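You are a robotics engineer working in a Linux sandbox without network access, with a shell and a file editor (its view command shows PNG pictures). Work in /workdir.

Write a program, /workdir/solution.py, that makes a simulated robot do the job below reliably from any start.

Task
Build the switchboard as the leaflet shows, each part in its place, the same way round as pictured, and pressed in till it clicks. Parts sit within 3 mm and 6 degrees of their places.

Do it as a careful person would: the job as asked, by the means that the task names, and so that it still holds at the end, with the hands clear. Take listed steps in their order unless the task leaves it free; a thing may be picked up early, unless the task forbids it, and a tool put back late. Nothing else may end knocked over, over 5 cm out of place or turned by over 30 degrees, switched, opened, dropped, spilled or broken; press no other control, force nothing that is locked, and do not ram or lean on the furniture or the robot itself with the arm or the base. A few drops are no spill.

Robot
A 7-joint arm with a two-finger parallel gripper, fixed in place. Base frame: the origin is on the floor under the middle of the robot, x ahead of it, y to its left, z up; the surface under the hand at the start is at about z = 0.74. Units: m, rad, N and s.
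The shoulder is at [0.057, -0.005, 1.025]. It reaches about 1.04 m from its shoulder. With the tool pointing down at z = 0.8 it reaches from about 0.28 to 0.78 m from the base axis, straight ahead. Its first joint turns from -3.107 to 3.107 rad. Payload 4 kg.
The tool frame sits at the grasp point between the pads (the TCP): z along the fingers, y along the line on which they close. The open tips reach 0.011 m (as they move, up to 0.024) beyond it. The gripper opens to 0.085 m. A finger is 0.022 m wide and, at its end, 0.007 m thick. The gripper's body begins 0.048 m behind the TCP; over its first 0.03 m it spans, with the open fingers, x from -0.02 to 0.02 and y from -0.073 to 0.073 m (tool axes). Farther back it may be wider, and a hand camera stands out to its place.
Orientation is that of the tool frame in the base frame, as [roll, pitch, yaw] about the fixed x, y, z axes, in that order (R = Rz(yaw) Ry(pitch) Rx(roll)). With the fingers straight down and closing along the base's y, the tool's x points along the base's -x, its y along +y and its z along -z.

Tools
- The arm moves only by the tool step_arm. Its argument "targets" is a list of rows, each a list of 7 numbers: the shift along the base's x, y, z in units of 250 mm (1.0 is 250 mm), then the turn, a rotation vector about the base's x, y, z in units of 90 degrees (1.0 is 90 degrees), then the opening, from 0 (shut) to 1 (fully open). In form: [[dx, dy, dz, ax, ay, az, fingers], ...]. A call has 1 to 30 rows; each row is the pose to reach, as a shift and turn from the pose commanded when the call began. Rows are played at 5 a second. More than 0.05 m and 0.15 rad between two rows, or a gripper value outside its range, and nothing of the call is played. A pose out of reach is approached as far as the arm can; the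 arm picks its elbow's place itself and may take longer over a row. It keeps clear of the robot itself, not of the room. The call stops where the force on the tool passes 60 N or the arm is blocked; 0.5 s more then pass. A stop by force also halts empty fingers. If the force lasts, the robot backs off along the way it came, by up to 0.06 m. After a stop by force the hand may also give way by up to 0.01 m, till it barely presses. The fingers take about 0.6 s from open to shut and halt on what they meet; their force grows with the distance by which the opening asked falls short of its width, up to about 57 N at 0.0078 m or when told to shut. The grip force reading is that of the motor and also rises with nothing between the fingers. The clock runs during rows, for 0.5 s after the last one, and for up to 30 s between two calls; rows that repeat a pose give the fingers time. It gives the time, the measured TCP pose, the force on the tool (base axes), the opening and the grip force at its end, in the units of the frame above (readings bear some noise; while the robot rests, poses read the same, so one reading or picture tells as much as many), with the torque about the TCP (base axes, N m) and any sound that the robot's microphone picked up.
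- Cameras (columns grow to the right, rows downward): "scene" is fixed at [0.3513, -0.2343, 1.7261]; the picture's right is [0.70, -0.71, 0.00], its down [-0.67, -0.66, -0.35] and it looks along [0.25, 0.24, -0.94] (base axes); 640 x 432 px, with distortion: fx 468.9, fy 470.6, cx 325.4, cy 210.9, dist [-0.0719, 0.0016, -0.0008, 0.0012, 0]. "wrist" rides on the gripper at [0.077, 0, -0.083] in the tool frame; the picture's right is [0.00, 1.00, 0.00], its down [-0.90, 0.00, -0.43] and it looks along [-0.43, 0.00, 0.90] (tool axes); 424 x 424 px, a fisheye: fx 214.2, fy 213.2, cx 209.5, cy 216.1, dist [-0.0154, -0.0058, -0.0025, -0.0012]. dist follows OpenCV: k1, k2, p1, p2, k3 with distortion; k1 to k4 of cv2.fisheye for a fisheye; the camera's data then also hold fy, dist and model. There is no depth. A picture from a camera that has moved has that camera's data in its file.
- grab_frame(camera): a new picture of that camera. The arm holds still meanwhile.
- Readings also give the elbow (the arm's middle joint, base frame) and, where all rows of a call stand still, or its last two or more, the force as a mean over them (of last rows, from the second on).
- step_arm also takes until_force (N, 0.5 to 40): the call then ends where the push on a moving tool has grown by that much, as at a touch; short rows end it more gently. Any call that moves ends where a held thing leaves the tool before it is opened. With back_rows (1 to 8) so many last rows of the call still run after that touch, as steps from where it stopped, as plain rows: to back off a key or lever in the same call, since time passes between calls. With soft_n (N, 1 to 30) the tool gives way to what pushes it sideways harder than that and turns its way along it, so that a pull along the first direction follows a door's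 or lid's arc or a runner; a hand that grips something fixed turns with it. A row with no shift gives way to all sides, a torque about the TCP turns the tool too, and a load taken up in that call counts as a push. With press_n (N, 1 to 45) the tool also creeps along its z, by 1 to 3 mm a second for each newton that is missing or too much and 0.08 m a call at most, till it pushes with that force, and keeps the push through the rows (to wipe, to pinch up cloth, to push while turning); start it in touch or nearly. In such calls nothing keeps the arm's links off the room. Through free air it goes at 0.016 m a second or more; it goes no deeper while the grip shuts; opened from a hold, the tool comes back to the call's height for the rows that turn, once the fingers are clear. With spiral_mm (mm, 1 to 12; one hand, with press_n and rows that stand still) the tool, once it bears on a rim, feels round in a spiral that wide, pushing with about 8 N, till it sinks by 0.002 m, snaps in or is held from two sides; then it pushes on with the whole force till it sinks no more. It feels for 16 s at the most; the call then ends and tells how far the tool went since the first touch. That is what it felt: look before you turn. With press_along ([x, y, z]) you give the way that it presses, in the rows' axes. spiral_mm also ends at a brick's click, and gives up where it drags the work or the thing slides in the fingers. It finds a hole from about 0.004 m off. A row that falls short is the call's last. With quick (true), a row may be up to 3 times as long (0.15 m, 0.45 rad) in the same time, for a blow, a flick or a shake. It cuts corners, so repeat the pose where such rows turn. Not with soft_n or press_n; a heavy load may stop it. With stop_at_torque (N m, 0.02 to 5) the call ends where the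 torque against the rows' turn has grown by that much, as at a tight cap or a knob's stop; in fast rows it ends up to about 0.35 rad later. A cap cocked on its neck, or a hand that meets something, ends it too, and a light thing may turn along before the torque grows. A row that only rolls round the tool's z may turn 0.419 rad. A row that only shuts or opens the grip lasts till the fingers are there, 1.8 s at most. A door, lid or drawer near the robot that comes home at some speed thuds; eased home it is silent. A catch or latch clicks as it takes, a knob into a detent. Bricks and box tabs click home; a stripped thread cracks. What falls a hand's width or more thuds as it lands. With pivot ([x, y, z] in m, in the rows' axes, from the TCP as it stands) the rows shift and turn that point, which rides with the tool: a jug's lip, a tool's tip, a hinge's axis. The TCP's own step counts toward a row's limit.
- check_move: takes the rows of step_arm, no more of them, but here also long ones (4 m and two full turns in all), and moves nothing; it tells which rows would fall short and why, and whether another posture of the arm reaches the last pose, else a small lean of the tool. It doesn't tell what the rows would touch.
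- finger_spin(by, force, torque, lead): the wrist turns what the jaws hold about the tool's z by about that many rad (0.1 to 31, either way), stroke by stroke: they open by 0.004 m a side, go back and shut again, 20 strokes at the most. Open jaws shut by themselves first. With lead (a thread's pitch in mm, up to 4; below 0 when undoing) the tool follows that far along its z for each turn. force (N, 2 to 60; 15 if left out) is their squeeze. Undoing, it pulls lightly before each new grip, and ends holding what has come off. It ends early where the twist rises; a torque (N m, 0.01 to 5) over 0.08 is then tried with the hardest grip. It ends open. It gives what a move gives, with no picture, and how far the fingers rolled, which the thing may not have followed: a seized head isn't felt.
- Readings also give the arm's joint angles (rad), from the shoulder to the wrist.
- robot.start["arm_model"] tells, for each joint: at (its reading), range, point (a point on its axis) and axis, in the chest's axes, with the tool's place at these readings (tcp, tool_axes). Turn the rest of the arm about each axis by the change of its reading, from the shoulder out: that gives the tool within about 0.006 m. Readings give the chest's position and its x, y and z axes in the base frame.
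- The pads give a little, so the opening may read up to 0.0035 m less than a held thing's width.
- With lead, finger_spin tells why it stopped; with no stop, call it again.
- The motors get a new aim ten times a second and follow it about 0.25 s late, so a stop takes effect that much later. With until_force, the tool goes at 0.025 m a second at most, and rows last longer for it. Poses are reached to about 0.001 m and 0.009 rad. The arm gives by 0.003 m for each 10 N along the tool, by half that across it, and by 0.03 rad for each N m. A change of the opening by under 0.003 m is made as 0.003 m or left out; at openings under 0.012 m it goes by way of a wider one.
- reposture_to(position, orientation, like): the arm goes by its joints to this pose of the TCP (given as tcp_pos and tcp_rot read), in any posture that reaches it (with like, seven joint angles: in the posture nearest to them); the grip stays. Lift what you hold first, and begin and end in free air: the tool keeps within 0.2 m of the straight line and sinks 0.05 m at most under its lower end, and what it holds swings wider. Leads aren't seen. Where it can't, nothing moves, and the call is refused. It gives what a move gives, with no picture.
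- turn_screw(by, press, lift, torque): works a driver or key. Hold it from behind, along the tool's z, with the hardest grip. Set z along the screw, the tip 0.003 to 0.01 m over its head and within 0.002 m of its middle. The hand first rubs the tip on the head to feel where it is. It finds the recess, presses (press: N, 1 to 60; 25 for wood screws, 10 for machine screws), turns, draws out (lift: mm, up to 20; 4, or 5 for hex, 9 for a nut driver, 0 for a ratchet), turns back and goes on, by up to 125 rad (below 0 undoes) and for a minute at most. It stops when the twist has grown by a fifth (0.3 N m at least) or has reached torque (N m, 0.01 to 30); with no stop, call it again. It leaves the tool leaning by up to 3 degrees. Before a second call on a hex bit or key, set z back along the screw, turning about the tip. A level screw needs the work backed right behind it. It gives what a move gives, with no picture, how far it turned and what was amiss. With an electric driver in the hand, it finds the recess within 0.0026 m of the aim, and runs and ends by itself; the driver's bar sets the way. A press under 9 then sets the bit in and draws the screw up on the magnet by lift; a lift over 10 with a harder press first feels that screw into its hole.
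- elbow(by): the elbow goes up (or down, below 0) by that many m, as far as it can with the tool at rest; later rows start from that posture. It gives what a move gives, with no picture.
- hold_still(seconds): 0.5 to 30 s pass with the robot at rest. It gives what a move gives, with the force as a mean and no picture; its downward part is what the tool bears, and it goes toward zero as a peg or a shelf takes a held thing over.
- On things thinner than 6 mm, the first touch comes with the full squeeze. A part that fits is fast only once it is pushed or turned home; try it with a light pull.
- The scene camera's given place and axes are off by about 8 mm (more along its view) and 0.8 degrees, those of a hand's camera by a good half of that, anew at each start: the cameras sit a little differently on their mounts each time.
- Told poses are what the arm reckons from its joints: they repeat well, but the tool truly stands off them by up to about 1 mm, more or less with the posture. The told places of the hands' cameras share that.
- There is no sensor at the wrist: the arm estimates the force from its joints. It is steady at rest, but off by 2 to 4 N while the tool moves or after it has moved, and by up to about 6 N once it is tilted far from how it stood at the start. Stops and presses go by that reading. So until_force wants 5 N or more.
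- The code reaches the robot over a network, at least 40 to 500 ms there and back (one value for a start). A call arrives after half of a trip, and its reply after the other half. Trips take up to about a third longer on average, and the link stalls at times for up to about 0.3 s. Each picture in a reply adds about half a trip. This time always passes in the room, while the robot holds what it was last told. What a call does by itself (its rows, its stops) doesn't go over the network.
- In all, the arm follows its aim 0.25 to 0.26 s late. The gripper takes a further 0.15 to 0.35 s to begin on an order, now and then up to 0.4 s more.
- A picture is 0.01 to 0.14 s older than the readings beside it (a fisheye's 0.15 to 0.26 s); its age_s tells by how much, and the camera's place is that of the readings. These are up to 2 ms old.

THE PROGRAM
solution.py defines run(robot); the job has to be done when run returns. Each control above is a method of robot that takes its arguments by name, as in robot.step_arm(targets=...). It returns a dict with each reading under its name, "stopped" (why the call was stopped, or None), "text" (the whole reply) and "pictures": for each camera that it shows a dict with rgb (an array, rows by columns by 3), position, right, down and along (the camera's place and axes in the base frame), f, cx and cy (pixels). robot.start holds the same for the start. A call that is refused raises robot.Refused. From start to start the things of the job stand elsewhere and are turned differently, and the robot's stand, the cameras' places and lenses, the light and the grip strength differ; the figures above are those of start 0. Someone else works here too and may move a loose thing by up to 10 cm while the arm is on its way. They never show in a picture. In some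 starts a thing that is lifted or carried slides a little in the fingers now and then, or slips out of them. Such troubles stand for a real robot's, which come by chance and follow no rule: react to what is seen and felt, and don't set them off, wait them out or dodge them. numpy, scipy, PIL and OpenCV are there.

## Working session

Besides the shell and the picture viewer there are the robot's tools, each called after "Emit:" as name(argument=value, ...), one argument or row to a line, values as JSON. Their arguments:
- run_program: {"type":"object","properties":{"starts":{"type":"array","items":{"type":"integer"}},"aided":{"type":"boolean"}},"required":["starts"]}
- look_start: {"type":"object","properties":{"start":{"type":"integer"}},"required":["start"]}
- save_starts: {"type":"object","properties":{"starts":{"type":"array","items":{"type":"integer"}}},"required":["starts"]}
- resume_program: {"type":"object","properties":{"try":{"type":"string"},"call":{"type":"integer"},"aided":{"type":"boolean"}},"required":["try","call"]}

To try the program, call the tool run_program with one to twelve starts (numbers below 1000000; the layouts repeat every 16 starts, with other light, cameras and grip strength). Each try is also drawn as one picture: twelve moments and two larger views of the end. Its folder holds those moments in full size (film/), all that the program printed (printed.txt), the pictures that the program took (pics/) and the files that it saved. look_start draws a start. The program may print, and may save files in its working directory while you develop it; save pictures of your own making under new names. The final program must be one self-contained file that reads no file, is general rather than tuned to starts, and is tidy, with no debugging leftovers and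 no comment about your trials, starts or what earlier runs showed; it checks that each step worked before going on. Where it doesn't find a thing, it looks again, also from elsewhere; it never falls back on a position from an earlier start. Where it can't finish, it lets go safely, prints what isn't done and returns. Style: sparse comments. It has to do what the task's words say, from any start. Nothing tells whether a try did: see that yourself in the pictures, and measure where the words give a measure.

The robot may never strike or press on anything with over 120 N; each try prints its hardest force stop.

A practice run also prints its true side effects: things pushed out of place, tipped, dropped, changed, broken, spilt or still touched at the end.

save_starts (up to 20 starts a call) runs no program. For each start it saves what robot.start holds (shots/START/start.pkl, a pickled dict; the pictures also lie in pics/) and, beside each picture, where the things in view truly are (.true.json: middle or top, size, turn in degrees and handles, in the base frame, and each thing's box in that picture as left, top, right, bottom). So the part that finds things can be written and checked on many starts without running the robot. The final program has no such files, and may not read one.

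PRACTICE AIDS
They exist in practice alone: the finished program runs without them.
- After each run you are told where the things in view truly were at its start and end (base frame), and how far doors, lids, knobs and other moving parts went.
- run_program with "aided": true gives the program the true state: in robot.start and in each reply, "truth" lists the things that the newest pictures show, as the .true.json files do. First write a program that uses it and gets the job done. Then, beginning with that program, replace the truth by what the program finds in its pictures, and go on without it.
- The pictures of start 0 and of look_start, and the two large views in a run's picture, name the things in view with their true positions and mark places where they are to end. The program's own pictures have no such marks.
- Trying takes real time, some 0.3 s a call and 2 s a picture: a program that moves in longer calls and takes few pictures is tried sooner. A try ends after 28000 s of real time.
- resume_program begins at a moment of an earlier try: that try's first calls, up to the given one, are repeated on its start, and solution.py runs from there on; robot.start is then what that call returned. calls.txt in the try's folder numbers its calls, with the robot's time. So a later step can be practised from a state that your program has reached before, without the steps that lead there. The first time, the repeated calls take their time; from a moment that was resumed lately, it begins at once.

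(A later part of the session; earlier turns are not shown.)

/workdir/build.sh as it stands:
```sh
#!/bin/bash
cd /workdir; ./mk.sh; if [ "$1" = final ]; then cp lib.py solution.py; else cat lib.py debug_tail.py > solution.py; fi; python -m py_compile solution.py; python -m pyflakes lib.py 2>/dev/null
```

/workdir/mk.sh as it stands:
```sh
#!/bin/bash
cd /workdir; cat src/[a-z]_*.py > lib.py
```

```bash
cd /workdir; cat src/i_job.py
```

```text
# ---------------------------------------------------------------- the job

# The leaflet's steps in their order, with each part's place in the frame of the box.
STEPS = [('frame', (0, 0, 37)),
         *[('switch', (column, ROW, 25)) for column in COLUMNS],
         ('dimmer', (WIDE_COLUMN, ROW, 25)),
         ('bell push', (COLUMNS[2], -ROW, 25)), ('fuse', (COLUMNS[1], -ROW, 25)), ('lamp', (COLUMNS[0], -ROW, 25)),
         ('socket', (WIDE_COLUMN, -ROW, 25)), ('switch', (COLUMNS[3], -ROW, 25)),
         ('cover', (0, 0, 45)),
         ('knob', (WIDE_COLUMN, ROW, 57))]
# Heights over its place: where a part is looked at, where it first meets the board, and where it is well entered.
DESCENTS = {'frame': (30, 8, 4), 'cover': (35, 15, 10.5), 'knob': (30, 10, 5.5)}
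MODULE_DESCENT = 47, 20, 9.5
HOME = pose((450, 30, 1020), tool_axes(180))


class Lost(Trouble):
    """A part is not where it was last seen."""


def lies_in(thing, seat):
    """Whether a part has entered its place the right way round."""
    seat = nearest_pose(thing.kind, seat, thing.frame)
    shift = thing.frame[:3, 3] - seat[:3, 3]
    return np.hypot(*shift[:2]) < 4 and shift[2] < DESCENTS.get(thing.kind, MODULE_DESCENT)[2] and gap(thing.frame, seat)[1] < 12


class Job:
    def __init__(self, robot):
        self.robot, self.arm = robot, Arm(robot)
        self.pilot = Pilot(self.arm)
        self.planner = Planner(self.pilot)
        self.mount = Mount(robot.start['pictures']['wrist'], self.arm.tcp)
        self.room = None
        self.board, self.loose, self.missed = [], [], []
        self.held = self.in_hand = None
        self.surveys = self.done = self.presses = 0

    def others(self, thing=None):
        return [other for other in self.board + self.loose if other is not thing]

    def neighbours(self, thing):
        distances = {other: np.linalg.norm(other.middle - thing.middle) for other in self.others(thing)}
        return [other for other in sorted(distances, key=distances.get) if distances[other] < 150]

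    def misses(self, thing, radius):
        """How often a part was sought in vain around there."""
        return sum(np.linalg.norm(thing.middle - place) < radius for place in self.missed)

    def obstacles(self, target=None):
        return Obstacles(self.room, self.others(target), target if target is not self.held else None)

    def seat(self):
        return self.board[0].frame @ pose(STEPS[self.done][1])

    def look(self):
        reply = self.robot.grab_frame(camera='wrist')
        self.arm.listen(reply)
        return View(reply['pictures']['wrist'], self.arm.width, self.mount)

    def tour(self, stations, height=TALLEST + 12):
        """Pictures from those of the camera's places, yaws and tilts that the arm gets to."""
        views, obstacles = [], self.obstacles()
        for place, yaw, tilt in stations:
            axes = tool_axes(yaw, tilt)
            goal = pose(place - axes @ self.mount.told[:3, 3], axes)
            lowest = apply(goal, np.vstack(hand_points(round(FULL_OPENING))))[:, 2].min()
            with suppress(Trouble):
                self.pilot.travel(shifted(goal, Z * max(TABLE + height - lowest, 0)), obstacles)
                if self.arm.opening < FULL_OPENING:
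                    self.arm.fingers(FULL_OPENING)
                views.append(self.look())
        return views

    def view_table(self):
        """Two rows of pictures along the table, each time from other places."""
        change = (0, 1, -1)[self.surveys % 3]
        self.surveys += 1
        ys = np.linspace(self.room.right + 150, 400 + 30 * change, 5)
        places = [(min(730, np.sqrt(800 ** 2 - y * y)) - 30 * abs(change), y) for y in ys]
        places += [(480 + 40 * change, y) for y in np.linspace(ys[-1], ys[0], 4)]
        return self.tour([(np.array([x, y, TABLE + 310 - 20 * abs(change)]), 180 + heading((700, y)) + 30 * change, -10)
                          for x, y in places])

    def view_box(self):
        rim = spot(self.pilot.box, [0, 0, 45])
        return self.tour([(rim - 220 * tool_axes(yaw, tilt) @ turn(Y, -37) @ Z, yaw, tilt)
                          for yaw, tilt in ((90, 20), (130, -25), (180, -20), (230, 10), (280, -20), (310, 20))])

    def view_spot(self, place):
        outwards, tilt = heading(place), -np.interp(np.hypot(*place[:2]), (500, 900), (10, 40))
        return self.tour([(np.r_[place[:2], TABLE] + turn(Z, outwards) @ [x, y, 240], 180 + outwards, tilt)
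                          for x, y in ((-80, -80), (-20, 0), (-80, 80))], 100)

    def prepare(self):
        """Maps the room, and finds the box, the camera's true place and the parts."""
        self.arm.reposture(HOME, self.arm.kinematics.solve(HOME[None], 0.0)[0][0])
        views = [self.look()]
        self.room = Room(views)
        for _ in range(3):
            views = views[:1] + self.view_table()
            self.room = Room(views)
            boxes = discover(['box'], views, [], self.room, np.zeros_like(self.room.heights), self.room.open)
            if boxes:
                break
        else:
            raise Trouble('the box was not found')
        box = Thing('box', pose((*boxes[0].frame[:2, 3], TABLE), turn(Z, heading(boxes[0].frame[:, 0]))))
        self.pilot.box = box.frame
        close = self.view_box()
        views += close
        self.mount.calibrate(box, close + views[:1])
        for view in views:
            view.mount(self.mount)
        face_gland(box, views)
        self.pilot.box, self.board, self.room = box.frame, [box], Room(views)
        self.take_stock(views)

    def take_stock(self, views):
        """Finds the parts that are not yet built in, and measures what else is on the table."""
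        def lacking(kind):
            return sum(thing.kind == kind for thing in self.loose) < wanted.count(kind)

        def doubt(thing):
            return 0.1 * (thing.match < 0.6) * self.misses(thing, 25) - thing.match

        room, wanted = self.room, [kind for kind, _ in STEPS[self.done:]]
        hints = self.loose + [Thing(wanted[0], shifted(self.seat(), Z * height)) for height in (1, 7)]
        self.loose = []
        for kind in filter(lacking, PLATES):
            self.loose += discover([kind], views, self.others(), room, surface(self.board) + 8, room.open, hints)[:1]
        floor = surface(self.others())
        area = (room.low | (floor > 0)) & (GROUND[..., 1] < 520)
        for _ in range(2):
            kinds = list(filter(lacking, SMALL))
            for thing in sorted(discover(kinds, views, self.others(), room, floor, area, hints), key=doubt) if kinds else ():
                if lacking(thing.kind):
                    come_to_rest(thing)
                    self.loose.append(thing)
        room.measure(views, self.others())

    def search(self):
        """Looks everywhere anew, and closely where a part went missing."""
        views = [view for place in self.missed[:1] + self.missed[1:][-1:] for view in self.view_spot(place)]
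        views += self.view_table() + self.view_box()
        if len(views) > 5:
            self.take_stock(views)

    def locate(self, thing):
        """Takes a close look at a loose part and corrects its pose; tells whether it was seen."""
        view, seen = self.look(), Thing(thing.kind, thing.frame, thing.lead)
        view.explain(self.others(thing))
        if not refit(seen, view, self.neighbours(thing)) or max(seen.match, thing.match) < 0.52:
            return False
        thing.frame, thing.lead, thing.match = seen.frame, seen.lead, max(seen.match, thing.match)
        return True

    def reach(self, thing, grip):
        """Brings the fingers to a part; False if a closer look calls for another plan."""
        arm = self.arm
        if abs(arm.opening - grip.opening) > 1:
            arm.fingers(grip.opening)
        planned = thing.frame @ grip.tool
        try:
            self.pilot.travel(backed_off(planned), self.obstacles(thing), then=[planned])
        except NoWay:
            self.planner.failed.append(planned)
            return False
        # A part that was missed here and then found here again is only hard to see from this side.
        if not self.locate(thing) and not (thing.match > 0.65 and self.misses(thing, 6)):
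            self.missed.append(thing.middle)
            raise Lost(f'the {thing.kind} is no longer there')
        grasp = thing.frame @ grip.tool
        distance, angle = gap(grasp, planned)
        if distance > 12 or angle > 15:
            return False
        if distance > 2 and np.isinf(self.planner.costs([grip], thing.frame, self.obstacles(thing))[0]):
            return False
        arm.play([backed_off(grasp, share) for share in (0.9, 0.6)])
        if grip.width and arm.feel(grasp) and gap(grasp, arm.tcp)[0] > 3:
            self.planner.failed.append(grasp)
            self.withdraw()
            raise Lost(f'something is in the way to the {thing.kind}')
        return True

    def withdraw(self):
        self.arm.play([backed_off(self.arm.aim, share) for share in (0.3, 0.6, 1)])

    def pick(self, thing, grip):
        """Grips a part and lifts it; False if a closer look calls for another plan."""
        arm = self.arm
        if not self.reach(thing, grip):
            return False
        frame, grasp = thing.frame, thing.frame @ grip.tool
        try:
            self.locate(thing)
            distance, angle = gap(thing.frame @ grip.tool, grasp)
            if distance > 7 or angle > 12:
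                return False
            thing.frame = frame
            arm.fingers(0)
            if not (0.6 * grip.width if grip.skew else grip.width - 4.5) < arm.width < grip.width + 3:
                arm.fingers(grip.opening)
                self.planner.failed.append(grasp)
                raise Lost(f'the grip on the {thing.kind} failed')
            self.in_hand = inverse(arm.tcp) @ thing.frame
            self.in_hand[1, 3] = inverse(grip.tool)[1, 3]
            self.held, arm.holding = thing, True
            return True
        finally:
            self.withdraw()

    def carry(self, goal, then):
        load = apply(self.in_hand, self.held.model.points[::3])
        self.pilot.travel(goal, self.obstacles(self.held), load, [then])

    def lay(self, rest, opening):
        """Puts the held part down at a resting pose."""
        arm, goal = self.arm, rest @ inverse(self.in_hand)
        self.carry(backed_off(goal), goal)
        arm.play([backed_off(goal, 0.6)])
        if arm.feel(shifted(goal, -Z)) and arm.tcp[2, 3] > goal[2, 3] + 12:
            self.room.avoid(spot(rest, self.held.model.middle))
            self.withdraw()
            raise Trouble('something is in the way on the table')
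        thing = self.let_go(opening)
        if abs(thing.frame[2, 2] - rest[2, 2]) > 0.5:
            thing.lead = 0.0
        thing.frame = rest
        self.withdraw()

    def let_go(self, opening):
        thing, self.held = self.held, None
        self.arm.fingers(opening)
        return thing

    def drag(self, thing, grip, goal):
        """Slides a part over the table under the shut fingers."""
        arm, shift = self.arm, goal[:3, 3] - thing.frame[:3, 3]
        if not self.reach(thing, grip):
            return
        try:
            arm.feel(shifted(thing.frame @ grip.tool, -2 * Z), 5)
            arm.push(8, line(arm.aim, shifted(arm.aim, shift), 6))
            self.planner.failed.append(thing.frame @ grip.tool)
            thing.frame = shifted(thing.frame, shift)
        finally:
            self.withdraw()

    def aim(self, seat):
        """From a picture of the held part: its pose in its place, and the tool's pose that puts it there."""
        arm, thing, view = self.arm, self.held, self.look()
        thing.frame = arm.tcp @ self.in_hand
        view.explain(self.others(thing))
        if not refit_held(thing, view, arm.tcp):
            raise Trouble(f'the {thing.kind} does not sit well in the fingers')
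        self.in_hand = inverse(arm.tcp) @ thing.frame
        seat = nearest_pose(thing.kind, seat, thing.frame)
        return seat, seat @ inverse(self.in_hand)

    def insert(self, seat, grip):
        """Lowers the held part into its place and lets it go."""
        arm, kind = self.arm, self.held.kind
        hover, entry, entered = DESCENTS.get(kind, MODULE_DESCENT)
        goal = seat @ inverse(self.in_hand)
        for attempt in range(5):
            self.carry(shifted(goal, Z * hover), goal)
            seen, goal = self.aim(seat)
            distance, angle = gap(shifted(goal, Z * hover), arm.tcp)
            if abs(goal[:3, 1] @ seat[:3, 0]) > 0.5 and kind != 'knob' or goal[2, 2] > -0.9:
                break
            if distance > 10 or angle > 8:
                continue
            arm.play([shifted(goal, Z * height) for height in (hover - 5, (hover + entry) / 2, entry + 5, entry + 5)])
            if arm.feel(goal) and arm.tcp[2, 3] > goal[2, 3] + entered / 2:
                arm.push(18 + 3 * attempt, **{'spiral_mm': 4} if attempt > 1 and kind != 'cover' else {'soft_n': 1})
            height = arm.tcp[2, 3] - goal[2, 3]
            arm.ease()
            if height <= entered or arm.clicks:
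                self.let_go(min(grip.opening, grip.width + 6.5)).frame = seen
                arm.play([shifted(arm.aim, Z * height) for height in (12, 30)])
                return
            arm.play([shifted(arm.aim, Z * height) for height in (5, 25)])
            if kind == 'dimmer' and attempt > 0:
                # Its cap is square but its body is not.
                self.in_hand, self.held.lead = self.in_hand @ pose(axes=turn(Z, 90)), 0.04
                break
        raise Trouble(f'the {kind} does not go in')

    def press(self, thing):
        """Presses on the middle of a part, ever harder; tells whether it has clicked and gone down."""
        arm = self.arm
        top = 33.6 if thing.kind in ('switch', 'bell push') else thing.model.high[2]
        yaw = heading(thing.frame[:, 0]) if thing.kind != 'knob' else yaw_and_lean(arm.aim)[0]
        yaw += 180 * (abs(wrap(yaw_and_lean(arm.aim)[0] - yaw)) > 90)
        goal = pose(spot(thing.frame, [0, 0, top + tip(0)]), tool_axes(yaw))
        arm.fingers(0)
        self.pilot.travel(shifted(goal, Z * 30), self.obstacles(), then=[goal])
        try:
            arm.play([shifted(goal, Z * 16)])
            arm.feel(shifted(goal, -Z))
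            for force in 17, 21, 25, 29, 33, 37, 41, 45, None:
                if force:
                    arm.push(force, [arm.aim] * 8, soft_n=1)
                else:
                    arm.send([shifted(arm.aim, -Z * depth) for depth in (2, 4, 6, 6)])
                if arm.clicks and arm.tcp[2, 3] < goal[2, 3] + 2.5:
                    return True
            return False
        finally:
            arm.ease()
            arm.play([shifted(goal, Z * height) for height in (10, 40)])

    def fasten(self):
        """Presses the board home again if a catch was heard to let go."""
        plate = [thing for thing in self.board if thing.kind in PLATES][-1]
        for thing in plate, *self.board[:0:-1], plate:
            if self.arm.catches < self.done:
                print(f'a catch let go: pressing the {thing.kind} again')
                self.arm.clicks = 0
                with suppress(Trouble):
                    self.press(thing)
        if self.arm.catches < self.done:
            print('a catch may still be open')
        self.arm.catches = self.done

    def choose(self, kind, seat):
        """The part to move next and the plan for it; this may be a part that is in the way."""
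        parts = sorted((thing for thing in self.loose if thing.kind == kind),
                       key=lambda thing: (thing.match < 0.55, thing.top < TABLE + 46, np.hypot(*thing.middle[:2])))
        if not parts:
            raise Lost(f'no {kind} was found')
        for thing in parts:
            if plan := self.planner.plan(thing, seat, self.obstacles(thing)):
                return thing, *plan
        for other in self.neighbours(parts[0]):
            if other in self.loose and other.kind in SMALL and (plan := self.planner.fetch(other, self.obstacles(other))):
                return other, *plan
        self.missed.append(parts[0].middle)
        raise Lost(f'the {kind} is out of reach')

    def advance(self, kind, seat):
        """Makes one move towards having a part of this kind in its place; tells whether it is there."""
        thing = next((thing for thing in self.loose if thing.kind == kind and lies_in(thing, seat)), None)
        if self.presses > 2 or not (thing or self.arm.clicks):
            self.presses = self.arm.clicks = 0
            thing, grip, goal, final = self.choose(kind, seat)
            if not grip.width:
                self.drag(thing, grip, goal)
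                return False
            if not self.pick(thing, grip):
                return False
            if not final:
                self.lay(goal, grip.opening)
                return False
            self.insert(goal, grip)
        placed = Thing(kind, nearest_pose(kind, seat, thing.frame) if thing else seat)
        self.presses += 1
        if not self.press(placed):
            raise Lost(f'the {kind} did not click')
        self.loose = [other for other in self.loose if other is not thing and not overlaps(other, placed)]
        self.board.append(placed)
        return True

    def put_down(self):
        """Frees the hand of what it holds, on a clear spot of the table."""
        if self.held is not None and self.arm.holding:
            axes = (self.arm.tcp @ self.in_hand)[:3, :3]
            for rest in self.planner.resting_poses(self.held.kind, [axes], self.obstacles(self.held)):
                try:
                    return self.lay(rest, min(self.arm.width + 12, FULL_OPENING))
                except Trouble as trouble:
                    print('could not put it down there:', trouble)
                    if not self.arm.holding:
                        break
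        with suppress(Trouble):
            if self.arm.holding:
                self.arm.feel(shifted(self.arm.aim, Z * (TABLE + 30 - self.arm.aim[2, 3])))
        if self.held is not None:
            self.missed.append(self.arm.tcp[:3, 3])
            self.let_go(self.arm.width + 7)

    def build(self):
        for kind, _ in STEPS:
            self.presses = self.arm.clicks = 0
            self.missed.clear()
            for _ in range(30):
                try:
                    if self.advance(kind, self.seat()):
                        break
                except (Trouble, ValueError) as trouble:
                    print('trying again:', trouble)
                    self.put_down()
                    self.search()
            else:
                raise Trouble(f'the {kind} could not be built in')
            print(f'{kind}: clicked in')
            self.done += 1
            self.fasten()


def run(robot):
    job = Job(robot)
    try:
        job.prepare()
        job.build()
    except Trouble as trouble:
        print('stopped:', trouble)
    if job.done < len(STEPS):
        print('not done:', ', '.join(kind for kind, _ in STEPS[job.done:]))
    if job.board:
        with suppress(Trouble):
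            job.pilot.travel(HOME, job.obstacles())
```

```bash
cd /workdir; ./build.sh final; wc -l solution.py; grep -n "truth\|open(\|imwrite\|pickle\|debug\|TODO" solution.py; awk 'length > 130' solution.py | wc -l; cp solution.py sol_033.py
```

```text
1862 solution.py
8
```

Emit:
run_program(
  starts=[1000,1001,1002,1003,1004,1005,1006,1007],
)

```text
start 1000: the program ran to its end; ended at 1394 s after 713 calls; force stops 0; side effects: none; picture: runs/033_start1000/film.png
truly, at the start (base frame, m): module frame middle [0.51, 0.015, 0.752], turned -164.0 degrees; light switch module middle [0.727, 0.337, 0.751], turned -122.0 degrees; light switch module middle [0.736, 0.171, 0.757], turned -70.0 degrees; light switch module middle [0.745, -0.122, 0.751], turned 37.0 degrees; light switch module middle [0.871, -0.216, 0.751], turned -73.0 degrees; fan dimmer module middle [0.675, -0.141, 0.761], turned -154.0 degrees; pilot lamp module middle [0.715, 0.238, 0.757], turned -59.0 degrees; fuse module middle [0.736, 0.036, 0.757], turned -87.0 degrees; bell push module middle [0.713, -0.045, 0.757], turned -93.0 degrees; light switch module middle [0.788, -0.302, 0.751], turned 94.0 degrees; socket module middle [0.727, 0.109, 0.756], turned -72.0 degrees; dimmer knob middle [0.701, -0.311, 0.747], turned 6.0 degrees; cover plate middle [0.52, -0.214, 0.754], turned -85.0 degrees; plate rest middle [0.52, -0.214, 0.745], turned -85.0 degrees; plate rest middle [0.572, -0.01, 0.745], turned -90.0 degrees
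truly, at the end (base frame, m): light switch module middle [0.611, 0.211, 0.783], turned -90.0 degrees; light switch module middle [0.611, 0.234, 0.783], turned -90.0 degrees; light switch module middle [0.611, 0.256, 0.783], turned -90.0 degrees; light switch module middle [0.611, 0.189, 0.783], turned -90.0 degrees; fan dimmer module middle [0.611, 0.155, 0.786], turned 90.0 degrees; pilot lamp module middle [0.539, 0.257, 0.782], turned 90.0 degrees; fuse module middle [0.539, 0.234, 0.782], turned 90.0 degrees; bell push module middle [0.539, 0.212, 0.783], turned -90.0 degrees; light switch module middle [0.539, 0.189, 0.783], turned -90.0 degrees; socket module middle [0.539, 0.155, 0.781], turned -90.0 degrees; dimmer knob middle [0.611, 0.155, 0.805], turned -115.0 degrees; cover plate middle [0.575, 0.2, 0.789], turned 90.0 degrees; plate rest middle [0.572, -0.01, 0.745], turned -90.0 degrees; plate rest middle [0.52, -0.214, 0.745], turned -85.0 degrees; inlet elbow middle [0.517, 0.382, 0.77], turned -90.0 degrees
frame: clicked in
switch: clicked in
switch: clicked in
switch: clicked in
trying again: the part left the fingers
switch: clicked in
dimmer: clicked in
bell push: clicked in
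fuse: clicked in
lamp: clicked in
socket: clicked in
trying again: something is in the way on the table
could not put it down there: something is in the way on the table
could not put it down there: something is in the way on the table
could not put it down there: something is in the way on the table
could not put it down there: something is in the way on the table
could not put it down there: something is in the way on the table
could not put it down there: the part left the fingers
switch: clicked in
trying again: the part left the fingers
cover: clicked in
knob: clicked in

start 1001: the program ran to its end; ended at 1538 s after 757 calls; force stops 1, the hardest at 60 N; side effects: none; picture: runs/033_start1001/film.png
truly, at the start (base frame, m): module frame middle [0.554, 0.005, 0.754], turned -91.0 degrees; light switch module middle [0.76, 0.019, 0.751], turned -173.0 degrees; light switch module middle [0.712, 0.293, 0.751], turned 149.0 degrees; light switch module middle [0.715, 0.076, 0.751], turned -89.0 degrees; light switch module middle [0.735, -0.223, 0.757], turned -53.0 degrees; fan dimmer module middle [0.74, -0.12, 0.761], turned -69.0 degrees; pilot lamp module middle [0.698, 0.216, 0.751], turned -84.0 degrees; fuse module middle [0.719, 0.129, 0.751], turned 90.0 degrees; bell push module middle [0.759, -0.307, 0.751], turned 167.0 degrees; light switch module middle [0.68, -0.006, 0.751], turned 177.0 degrees; socket module middle [0.8, 0.376, 0.756], turned -148.0 degrees; dimmer knob middle [0.633, -0.292, 0.747], turned 23.0 degrees; cover plate middle [0.428, -0.216, 0.753], turned 179.0 degrees; plate rest middle [0.509, -0.224, 0.745], turned -104.0 degrees; plate rest middle [0.554, 0.005, 0.745], turned -91.0 degrees
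truly, at the end (base frame, m): module frame middle [0.575, 0.2, 0.781], turned -90.0 degrees; light switch module middle [0.611, 0.211, 0.783], turned -90.0 degrees; light switch module middle [0.539, 0.189, 0.783], turned -90.0 degrees; light switch module middle [0.611, 0.234, 0.783], turned -90.0 degrees; light switch module middle [0.611, 0.189, 0.783], turned -90.0 degrees; fan dimmer module middle [0.611, 0.155, 0.786], turned 90.0 degrees; pilot lamp module middle [0.539, 0.256, 0.782], turned -90.0 degrees; fuse module middle [0.539, 0.234, 0.782], turned 90.0 degrees; bell push module middle [0.539, 0.211, 0.783], turned -90.0 degrees; light switch module middle [0.611, 0.256, 0.783], turned -90.0 degrees; socket module middle [0.539, 0.155, 0.781], turned -90.0 degrees; dimmer knob middle [0.611, 0.155, 0.805], turned -59.0 degrees; cover plate middle [0.575, 0.2, 0.789], turned 90.0 degrees; plate rest middle [0.553, 0.004, 0.745], turned -91.0 degrees; plate rest middle [0.509, -0.224, 0.745], turned -104.0 degrees; inlet elbow middle [0.517, 0.382, 0.77], turned -90.0 degrees
trying again: the part left the fingers
frame: clicked in
switch: clicked in
switch: clicked in
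switch: clicked in
trying again: the part left the fingers
switch: clicked in
trying again: the part left the fingers
dimmer: clicked in
bell push: clicked in
fuse: clicked in
trying again: the lamp is no longer there
lamp: clicked in
socket: clicked in
switch: clicked in
cover: clicked in
knob: clicked in

start 1002: the program ran to its end; ended at 1266 s after 592 calls; force stops 0; side effects: none; picture: runs/033_start1002/film.png
truly, at the start (base frame, m): module frame middle [0.549, -0.009, 0.754], turned -87.0 degrees; light switch module middle [0.715, 0.306, 0.751], turned -76.0 degrees; light switch module middle [0.626, 0.315, 0.751], turned 103.0 degrees; light switch module middle [0.73, 0.006, 0.751], turned -177.0 degrees; light switch module middle [0.9, -0.208, 0.751], turned 170.0 degrees; fan dimmer module middle [0.711, 0.175, 0.761], turned 130.0 degrees; pilot lamp module middle [0.805, 0.409, 0.751], turned -138.0 degrees; fuse module middle [0.728, -0.271, 0.751], turned -7.0 degrees; bell push module middle [0.665, -0.023, 0.751], turned 2.0 degrees; light switch module middle [0.688, -0.155, 0.751], turned 131.0 degrees; socket module middle [0.699, 0.083, 0.756], turned -174.0 degrees; dimmer knob middle [0.784, -0.207, 0.747], turned 139.0 degrees; cover plate middle [0.545, -0.223, 0.754], turned -95.0 degrees; plate rest middle [0.549, -0.009, 0.745], turned -87.0 degrees; inlet elbow middle [0.517, 0.382, 0.77], turned -90.0 degrees; filter spout middle [0.623, 0.373, 0.828], turned -90.0 degrees
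truly, at the end (base frame, m): module frame middle [0.575, 0.2, 0.781], turned -90.0 degrees; light switch module middle [0.611, 0.189, 0.783], turned -90.0 degrees; light switch module middle [0.611, 0.256, 0.783], turned -90.0 degrees; light switch module middle [0.611, 0.211, 0.783], turned -90.0 degrees; light switch module middle [0.539, 0.189, 0.783], turned -90.0 degrees; fan dimmer module middle [0.611, 0.155, 0.786], turned -90.0 degrees; pilot lamp module middle [0.539, 0.256, 0.782], turned -90.0 degrees; fuse module middle [0.539, 0.234, 0.782], turned 90.0 degrees; bell push module middle [0.539, 0.211, 0.783], turned -90.0 degrees; light switch module middle [0.611, 0.234, 0.783], turned -90.0 degrees; socket module middle [0.539, 0.155, 0.781], turned -90.0 degrees; dimmer knob middle [0.611, 0.155, 0.805], turned 36.0 degrees; cover plate middle [0.575, 0.2, 0.789], turned -90.0 degrees; plate rest middle [0.549, -0.009, 0.745], turned -87.0 degrees; plate rest middle [0.545, -0.223, 0.745], turned -95.0 degrees; inlet elbow middle [0.517, 0.382, 0.77], turned -90.0 degrees
frame: clicked in
switch: clicked in
switch: clicked in
switch: clicked in
switch: clicked in
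dimmer: clicked in
bell push: clicked in
fuse: clicked in
lamp: clicked in
socket: clicked in
switch: clicked in
cover: clicked in
knob: clicked in

start 1003: the program ran to its end; ended at 1788 s after 818 calls; force stops 1, the hardest at 60 N; side effects: none; picture: runs/033_start1003/film.png
truly, at the start (base frame, m): module frame middle [0.559, 0.002, 0.754], turned 94.0 degrees; light switch module middle [0.766, 0.337, 0.751], turned -150.0 degrees; light switch module middle [0.719, 0.21, 0.751], turned 116.0 degrees; light switch module middle [0.76, 0.007, 0.751], turned -178.0 degrees; light switch module middle [0.691, -0.084, 0.751], turned 47.0 degrees; fan dimmer module middle [0.683, -0.172, 0.761], turned -85.0 degrees; pilot lamp module middle [0.738, 0.272, 0.751], turned -99.0 degrees; fuse module middle [0.727, 0.059, 0.757], turned -80.0 degrees; bell push module middle [0.69, -0.009, 0.751], turned 111.0 degrees; light switch module middle [0.692, -0.253, 0.751], turned 35.0 degrees; socket module middle [0.714, 0.12, 0.756], turned 137.0 degrees; dimmer knob middle [0.832, -0.212, 0.747], turned -47.0 degrees; cover plate middle [0.445, -0.233, 0.749], turned 146.0 degrees; inlet elbow middle [0.517, 0.382, 0.77], turned -90.0 degrees; filter spout middle [0.623, 0.373, 0.828], turned -90.0 degrees; filter housing middle [0.51, 0.459, 0.79], turned 90.0 degrees
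truly, at the end (base frame, m): light switch module middle [0.539, 0.189, 0.783], turned -90.0 degrees; light switch module middle [0.611, 0.212, 0.783], turned -90.0 degrees; light switch module middle [0.611, 0.189, 0.783], turned -90.0 degrees; light switch module middle [0.611, 0.257, 0.783], turned -90.0 degrees; fan dimmer module middle [0.611, 0.155, 0.786], turned -90.0 degrees; pilot lamp module middle [0.539, 0.256, 0.782], turned -90.0 degrees; fuse module middle [0.539, 0.234, 0.782], turned -89.0 degrees; bell push module middle [0.539, 0.211, 0.783], turned -90.0 degrees; light switch module middle [0.611, 0.234, 0.783], turned -90.0 degrees; socket module middle [0.539, 0.155, 0.781], turned -90.0 degrees; dimmer knob middle [0.611, 0.155, 0.805], turned 9.0 degrees; cover plate middle [0.575, 0.2, 0.789], turned 90.0 degrees; plate rest middle [0.572, -0.01, 0.745], turned -90.0 degrees; plate rest middle [0.572, -0.22, 0.745], turned -90.0 degrees; inlet elbow middle [0.517, 0.382, 0.77], turned -90.0 degrees
frame: clicked in
trying again: the part left the fingers
trying again: the part left the fingers
switch: clicked in
trying again: the part left the fingers
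switch: clicked in
trying again: the part left the fingers
switch: clicked in
switch: clicked in
dimmer: clicked in
bell push: clicked in
fuse: clicked in
lamp: clicked in
socket: clicked in
switch: clicked in
cover: clicked in
knob: clicked in

start 1004: the program ran to its end; ended at 1296 s after 572 calls; force stops 0; side effects: none; picture: runs/033_start1004/film.png
truly, at the start (base frame, m): module frame middle [0.549, -0.083, 0.752], turned 86.0 degrees; light switch module middle [0.743, 0.057, 0.751], turned 162.0 degrees; light switch module middle [0.792, 0.224, 0.751], turned -44.0 degrees; light switch module middle [0.749, -0.12, 0.751], turned 69.0 degrees; light switch module middle [0.799, -0.3, 0.751], turned -173.0 degrees; fan dimmer module middle [0.688, -0.24, 0.761], turned 26.0 degrees; pilot lamp module middle [0.733, 0.128, 0.751], turned 61.0 degrees; fuse module middle [0.729, -0.058, 0.757], turned -101.0 degrees; bell push module middle [0.685, -0.151, 0.751], turned 129.0 degrees; light switch module middle [0.708, -0.313, 0.751], turned -15.0 degrees; socket module middle [0.677, 0.035, 0.756], turned -82.0 degrees; dimmer knob middle [0.683, -0.378, 0.747], turned 3.0 degrees; cover plate middle [0.475, -0.324, 0.752], turned -1.0 degrees; inlet elbow middle [0.517, 0.282, 0.77], turned -90.0 degrees; filter housing middle [0.51, 0.359, 0.79], turned 90.0 degrees; filter spout middle [0.623, 0.273, 0.828], turned -90.0 degrees
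truly, at the end (base frame, m): module frame middle [0.575, 0.1, 0.781], turned -90.0 degrees; light switch module middle [0.611, 0.156, 0.783], turned -91.0 degrees; light switch module middle [0.611, 0.089, 0.783], turned -90.0 degrees; light switch module middle [0.611, 0.134, 0.783], turned -90.0 degrees; light switch module middle [0.539, 0.089, 0.783], turned -90.0 degrees; fan dimmer module middle [0.611, 0.055, 0.786], turned -90.0 degrees; pilot lamp module middle [0.539, 0.157, 0.782], turned -90.0 degrees; fuse module middle [0.539, 0.134, 0.782], turned -90.0 degrees; bell push module middle [0.539, 0.112, 0.783], turned -90.0 degrees; light switch module middle [0.611, 0.111, 0.783], turned -90.0 degrees; socket module middle [0.539, 0.055, 0.781], turned -90.0 degrees; dimmer knob middle [0.611, 0.055, 0.805], turned -43.0 degrees; cover plate middle [0.575, 0.1, 0.789], turned -90.0 degrees; plate rest middle [0.572, -0.11, 0.745], turned -90.0 degrees; inlet elbow middle [0.517, 0.282, 0.77], turned -90.0 degrees; filter spout middle [0.623, 0.273, 0.828], turned -90.0 degrees
frame: clicked in
switch: clicked in
switch: clicked in
switch: clicked in
switch: clicked in
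dimmer: clicked in
bell push: clicked in
fuse: clicked in
lamp: clicked in
socket: clicked in
switch: clicked in
cover: clicked in
knob: clicked in

start 1005: the program ran to its end; ended at 1575 s after 740 calls; force stops 2, the hardest at 60 N; side effects: none; picture: runs/033_start1005/film.png
truly, at the start (base frame, m): module frame middle [0.469, -0.105, 0.751], turned -81.0 degrees; light switch module middle [0.763, 0.249, 0.751], turned 72.0 degrees; light switch module middle [0.729, 0.072, 0.751], turned -108.0 degrees; light switch module middle [0.705, -0.16, 0.757], turned -113.0 degrees; light switch module middle [0.7, -0.298, 0.757], turned -58.0 degrees; fan dimmer module middle [0.807, -0.406, 0.761], turned 0.0 degrees; pilot lamp module middle [0.699, 0.204, 0.751], turned -177.0 degrees; fuse module middle [0.731, -0.047, 0.757], turned -86.0 degrees; bell push module middle [0.698, 0.137, 0.751], turned 131.0 degrees; light switch module middle [0.682, -0.235, 0.751], turned -11.0 degrees; socket module middle [0.725, 0.006, 0.756], turned -86.0 degrees; dimmer knob middle [0.848, -0.312, 0.747], turned 140.0 degrees; cover plate middle [0.491, -0.333, 0.752], turned -103.0 degrees; plate rest middle [0.572, -0.11, 0.745], turned -90.0 degrees; inlet elbow middle [0.517, 0.282, 0.77], turned -90.0 degrees; filter spout middle [0.623, 0.273, 0.828], turned -90.0 degrees
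truly, at the end (base frame, m): module frame middle [0.575, 0.1, 0.781], turned -90.0 degrees; light switch module middle [0.539, 0.089, 0.783], turned -90.0 degrees; light switch module middle [0.611, 0.134, 0.783], turned -90.0 degrees; light switch module middle [0.611, 0.156, 0.783], turned -90.0 degrees; light switch module middle [0.611, 0.111, 0.783], turned -90.0 degrees; fan dimmer module middle [0.611, 0.055, 0.786], turned -90.0 degrees; pilot lamp module middle [0.539, 0.157, 0.782], turned 90.0 degrees; fuse module middle [0.539, 0.134, 0.782], turned -90.0 degrees; bell push module middle [0.539, 0.112, 0.783], turned -90.0 degrees; light switch module middle [0.611, 0.089, 0.783], turned -90.0 degrees; socket module middle [0.539, 0.055, 0.781], turned -90.0 degrees; dimmer knob middle [0.611, 0.055, 0.805], turned -124.0 degrees; cover plate middle [0.575, 0.1, 0.789], turned -90.0 degrees; plate rest middle [0.572, -0.11, 0.745], turned -90.0 degrees; inlet elbow middle [0.517, 0.282, 0.77], turned -90.0 degrees; filter spout middle [0.623, 0.273, 0.828], turned -90.0 degrees
frame: clicked in
trying again: the switch is no longer there
switch: clicked in
trying again: the part left the fingers
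trying again: the part left the fingers
switch: clicked in
switch: clicked in
switch: clicked in
dimmer: clicked in
bell push: clicked in
fuse: clicked in
lamp: clicked in
socket: clicked in
switch: clicked in
trying again: the part left the fingers
cover: clicked in
knob: clicked in

start 1006: the program ran to its end; ended at 1036 s after 499 calls; force stops 0; side effects: none; picture: runs/033_start1006/film.png
truly, at the start (base frame, m): module frame middle [0.464, 0.047, 0.75], turned -171.0 degrees; light switch module middle [0.775, 0.441, 0.751], turned -45.0 degrees; light switch module middle [0.737, 0.27, 0.751], turned 111.0 degrees; light switch module middle [0.753, 0.048, 0.751], turned 54.0 degrees; light switch module middle [0.847, -0.215, 0.751], turned 121.0 degrees; fan dimmer module middle [0.702, -0.132, 0.761], turned -57.0 degrees; pilot lamp module middle [0.704, 0.334, 0.751], turned 168.0 degrees; fuse module middle [0.74, 0.109, 0.751], turned 124.0 degrees; bell push module middle [0.696, -0.027, 0.751], turned -168.0 degrees; light switch module middle [0.677, 0.084, 0.751], turned -90.0 degrees; socket module middle [0.743, 0.183, 0.756], turned -86.0 degrees; dimmer knob middle [0.735, -0.209, 0.747], turned -9.0 degrees; cover plate middle [0.497, -0.178, 0.754], turned 71.0 degrees; plate rest middle [0.572, 0.04, 0.745], turned -90.0 degrees; inlet elbow middle [0.517, 0.432, 0.77], turned -90.0 degrees
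truly, at the end (base frame, m): module frame middle [0.575, 0.25, 0.781], turned -90.0 degrees; light switch module middle [0.372, 0.227, 0.758], turned -45.0 degrees; light switch module middle [0.611, 0.261, 0.783], turned -89.0 degrees; light switch module middle [0.611, 0.284, 0.783], turned -90.0 degrees; light switch module middle [0.611, 0.239, 0.783], turned -90.0 degrees; fan dimmer module middle [0.611, 0.205, 0.786], turned -90.0 degrees; pilot lamp module middle [0.539, 0.306, 0.782], turned -90.0 degrees; fuse module middle [0.539, 0.284, 0.782], turned 90.0 degrees; bell push module middle [0.539, 0.261, 0.783], turned -90.0 degrees; light switch module middle [0.611, 0.306, 0.783], turned -90.0 degrees; socket module middle [0.539, 0.205, 0.781], turned -90.0 degrees; dimmer knob middle [0.735, -0.209, 0.747], turned -9.0 degrees; cover plate middle [0.497, -0.178, 0.754], turned 71.0 degrees; plate rest middle [0.572, 0.04, 0.745], turned -90.0 degrees; inlet elbow middle [0.517, 0.432, 0.77], turned -90.0 degrees; fitting stand middle [0.585, 0.423, 0.752], turned -90.0 degrees
frame: clicked in
switch: clicked in
switch: clicked in
switch: clicked in
switch: clicked in
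dimmer: clicked in
bell push: clicked in
fuse: clicked in
lamp: clicked in
socket: clicked in
stopped: the switch could not be built in
not done: switch, cover, knob

start 1007: the program ran to its end; ended at 1074 s after 578 calls; force stops 1, the hardest at 60 N; side effects: none; picture: runs/033_start1007/film.png
truly, at the start (base frame, m): module frame middle [0.397, -0.015, 0.754], turned 84.0 degrees; light switch module middle [0.849, 0.307, 0.751], turned -102.0 degrees; light switch module middle [0.69, 0.301, 0.751], turned -106.0 degrees; light switch module middle [0.73, 0.053, 0.751], turned 12.0 degrees; light switch module middle [0.689, -0.279, 0.751], turned 139.0 degrees; fan dimmer module middle [0.687, -0.16, 0.761], turned -82.0 degrees; pilot lamp module middle [0.707, 0.229, 0.751], turned 71.0 degrees; fuse module middle [0.665, 0.085, 0.757], turned -76.0 degrees; bell push module middle [0.721, -0.034, 0.757], turned -90.0 degrees; light switch module middle [0.786, -0.23, 0.751], turned 108.0 degrees; socket module middle [0.639, 0.012, 0.756], turned -89.0 degrees; dimmer knob middle [0.851, -0.276, 0.747], turned 31.0 degrees; cover plate middle [0.477, -0.269, 0.75], turned 4.0 degrees; plate rest middle [0.446, -0.004, 0.745], turned -89.0 degrees; inlet elbow middle [0.517, 0.382, 0.77], turned -90.0 degrees; filter spout middle [0.623, 0.373, 0.828], turned -90.0 degrees
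truly, at the end (base frame, m): module frame middle [0.575, 0.2, 0.781], turned -90.0 degrees; light switch module middle [0.539, 0.189, 0.783], turned -90.0 degrees; light switch module middle [0.611, 0.211, 0.783], turned -90.0 degrees; light switch module middle [0.611, 0.256, 0.783], turned -90.0 degrees; light switch module middle [0.611, 0.234, 0.783], turned -90.0 degrees; fan dimmer module middle [0.611, 0.155, 0.786], turned -90.0 degrees; pilot lamp module middle [0.539, 0.256, 0.782], turned 90.0 degrees; fuse module middle [0.539, 0.234, 0.782], turned -90.0 degrees; bell push module middle [0.539, 0.211, 0.783], turned -90.0 degrees; light switch module middle [0.611, 0.189, 0.783], turned -90.0 degrees; socket module middle [0.539, 0.155, 0.781], turned -90.0 degrees; dimmer knob middle [0.611, 0.155, 0.805], turned 141.0 degrees; cover plate middle [0.575, 0.2, 0.789], turned -90.0 degrees; plate rest middle [0.446, -0.004, 0.745], turned -89.0 degrees; plate rest middle [0.572, -0.22, 0.745], turned -90.0 degrees; inlet elbow middle [0.517, 0.382, 0.77], turned -90.0 degrees
frame: clicked in
switch: clicked in
switch: clicked in
switch: clicked in
switch: clicked in
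dimmer: clicked in
bell push: clicked in
fuse: clicked in
lamp: clicked in
socket: clicked in
switch: clicked in
cover: clicked in
knob: clicked in
```

```bash
cd /workdir; ls runs/033_start1006 runs/033_start1006/pics | head -30; ls runs/033_start1006/pics | tail -5; tail -70 runs/033_start1006/calls.txt | cut -c1-230
```

```text
runs/033_start1006:
calls.txt
film
film.png
pics
printed.txt
solution.py

runs/033_start1006/pics:
000_scene.json
000_scene.png
000_wrist.json
000_wrist.png
003_wrist.json
003_wrist.png
005_wrist.json
005_wrist.png
008_wrist.json
008_wrist.png
010_wrist.json
010_wrist.png
013_wrist.json
013_wrist.png
015_wrist.json
015_wrist.png
018_wrist.json
018_wrist.png
020_wrist.json
020_wrist.png
023_wrist.json
526_wrist.png
539_wrist.json
539_wrist.png
542_wrist.json
542_wrist.png
430 896.2 s grab_frame
431 898.3 s step_arm
432 900.0 s step_arm
433 902.2 s step_arm
434 903.3 s step_arm
435 905.2 s step_arm
436 906.5 s step_arm
437 908.2 s step_arm
438 910.0 s step_arm
439 911.1 s step_arm
440 912.5 s step_arm
441 914.8 s step_arm
442 917.1 s step_arm
443 919.4 s step_arm
444 920.5 s step_arm
445 921.9 s step_arm
446 924.0 s step_arm
447 927.0 s step_arm
448 927.3 s grab_frame
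449 928.8 s step_arm
450 931.2 s step_arm
451 931.4 s grab_frame
452 933.7 s step_arm
453 935.2 s step_arm
454 939.9 s step_arm
455 940.2 s grab_frame
456 942.3 s step_arm
457 944.0 s step_arm
458 944.9 s step_arm
459 946.4 s step_arm
460 947.8 s step_arm
461 949.3 s step_arm
462 951.0 s step_arm
463 952.2 s step_arm
464 953.5 s step_arm
465 955.9 s step_arm
466 958.2 s step_arm
467 960.5 s step_arm
468 961.6 s step_arm
469 962.9 s step_arm
470 966.7 s step_arm
471 970.3 s step_arm
472 973.9 s step_arm
473 974.1 s grab_frame
474 975.6 s step_arm
475 978.0 s step_arm
476 978.2 s grab_frame
477 980.4 s step_arm
478 982.0 s step_arm
479 985.5 s step_arm
480 988.8 s step_arm
481 989.9 s step_arm
482 992.3 s step_arm
483 994.2 s step_arm
484 995.8 s step_arm
485 999.7 s step_arm
486 1005.0 s step_arm
487 1010.1 s step_arm
488 1010.3 s grab_frame
489 1011.9 s step_arm
490 1014.2 s step_arm
491 1014.4 s grab_frame
492 1016.8 s step_arm
493 1018.3 s step_arm
494 1023.9 s step_arm
495 1029.0 s step_arm
496 1030.1 s step_arm
497 1032.4 s step_arm
498 1034.0 s step_arm
499 1035.5 s step_arm
```

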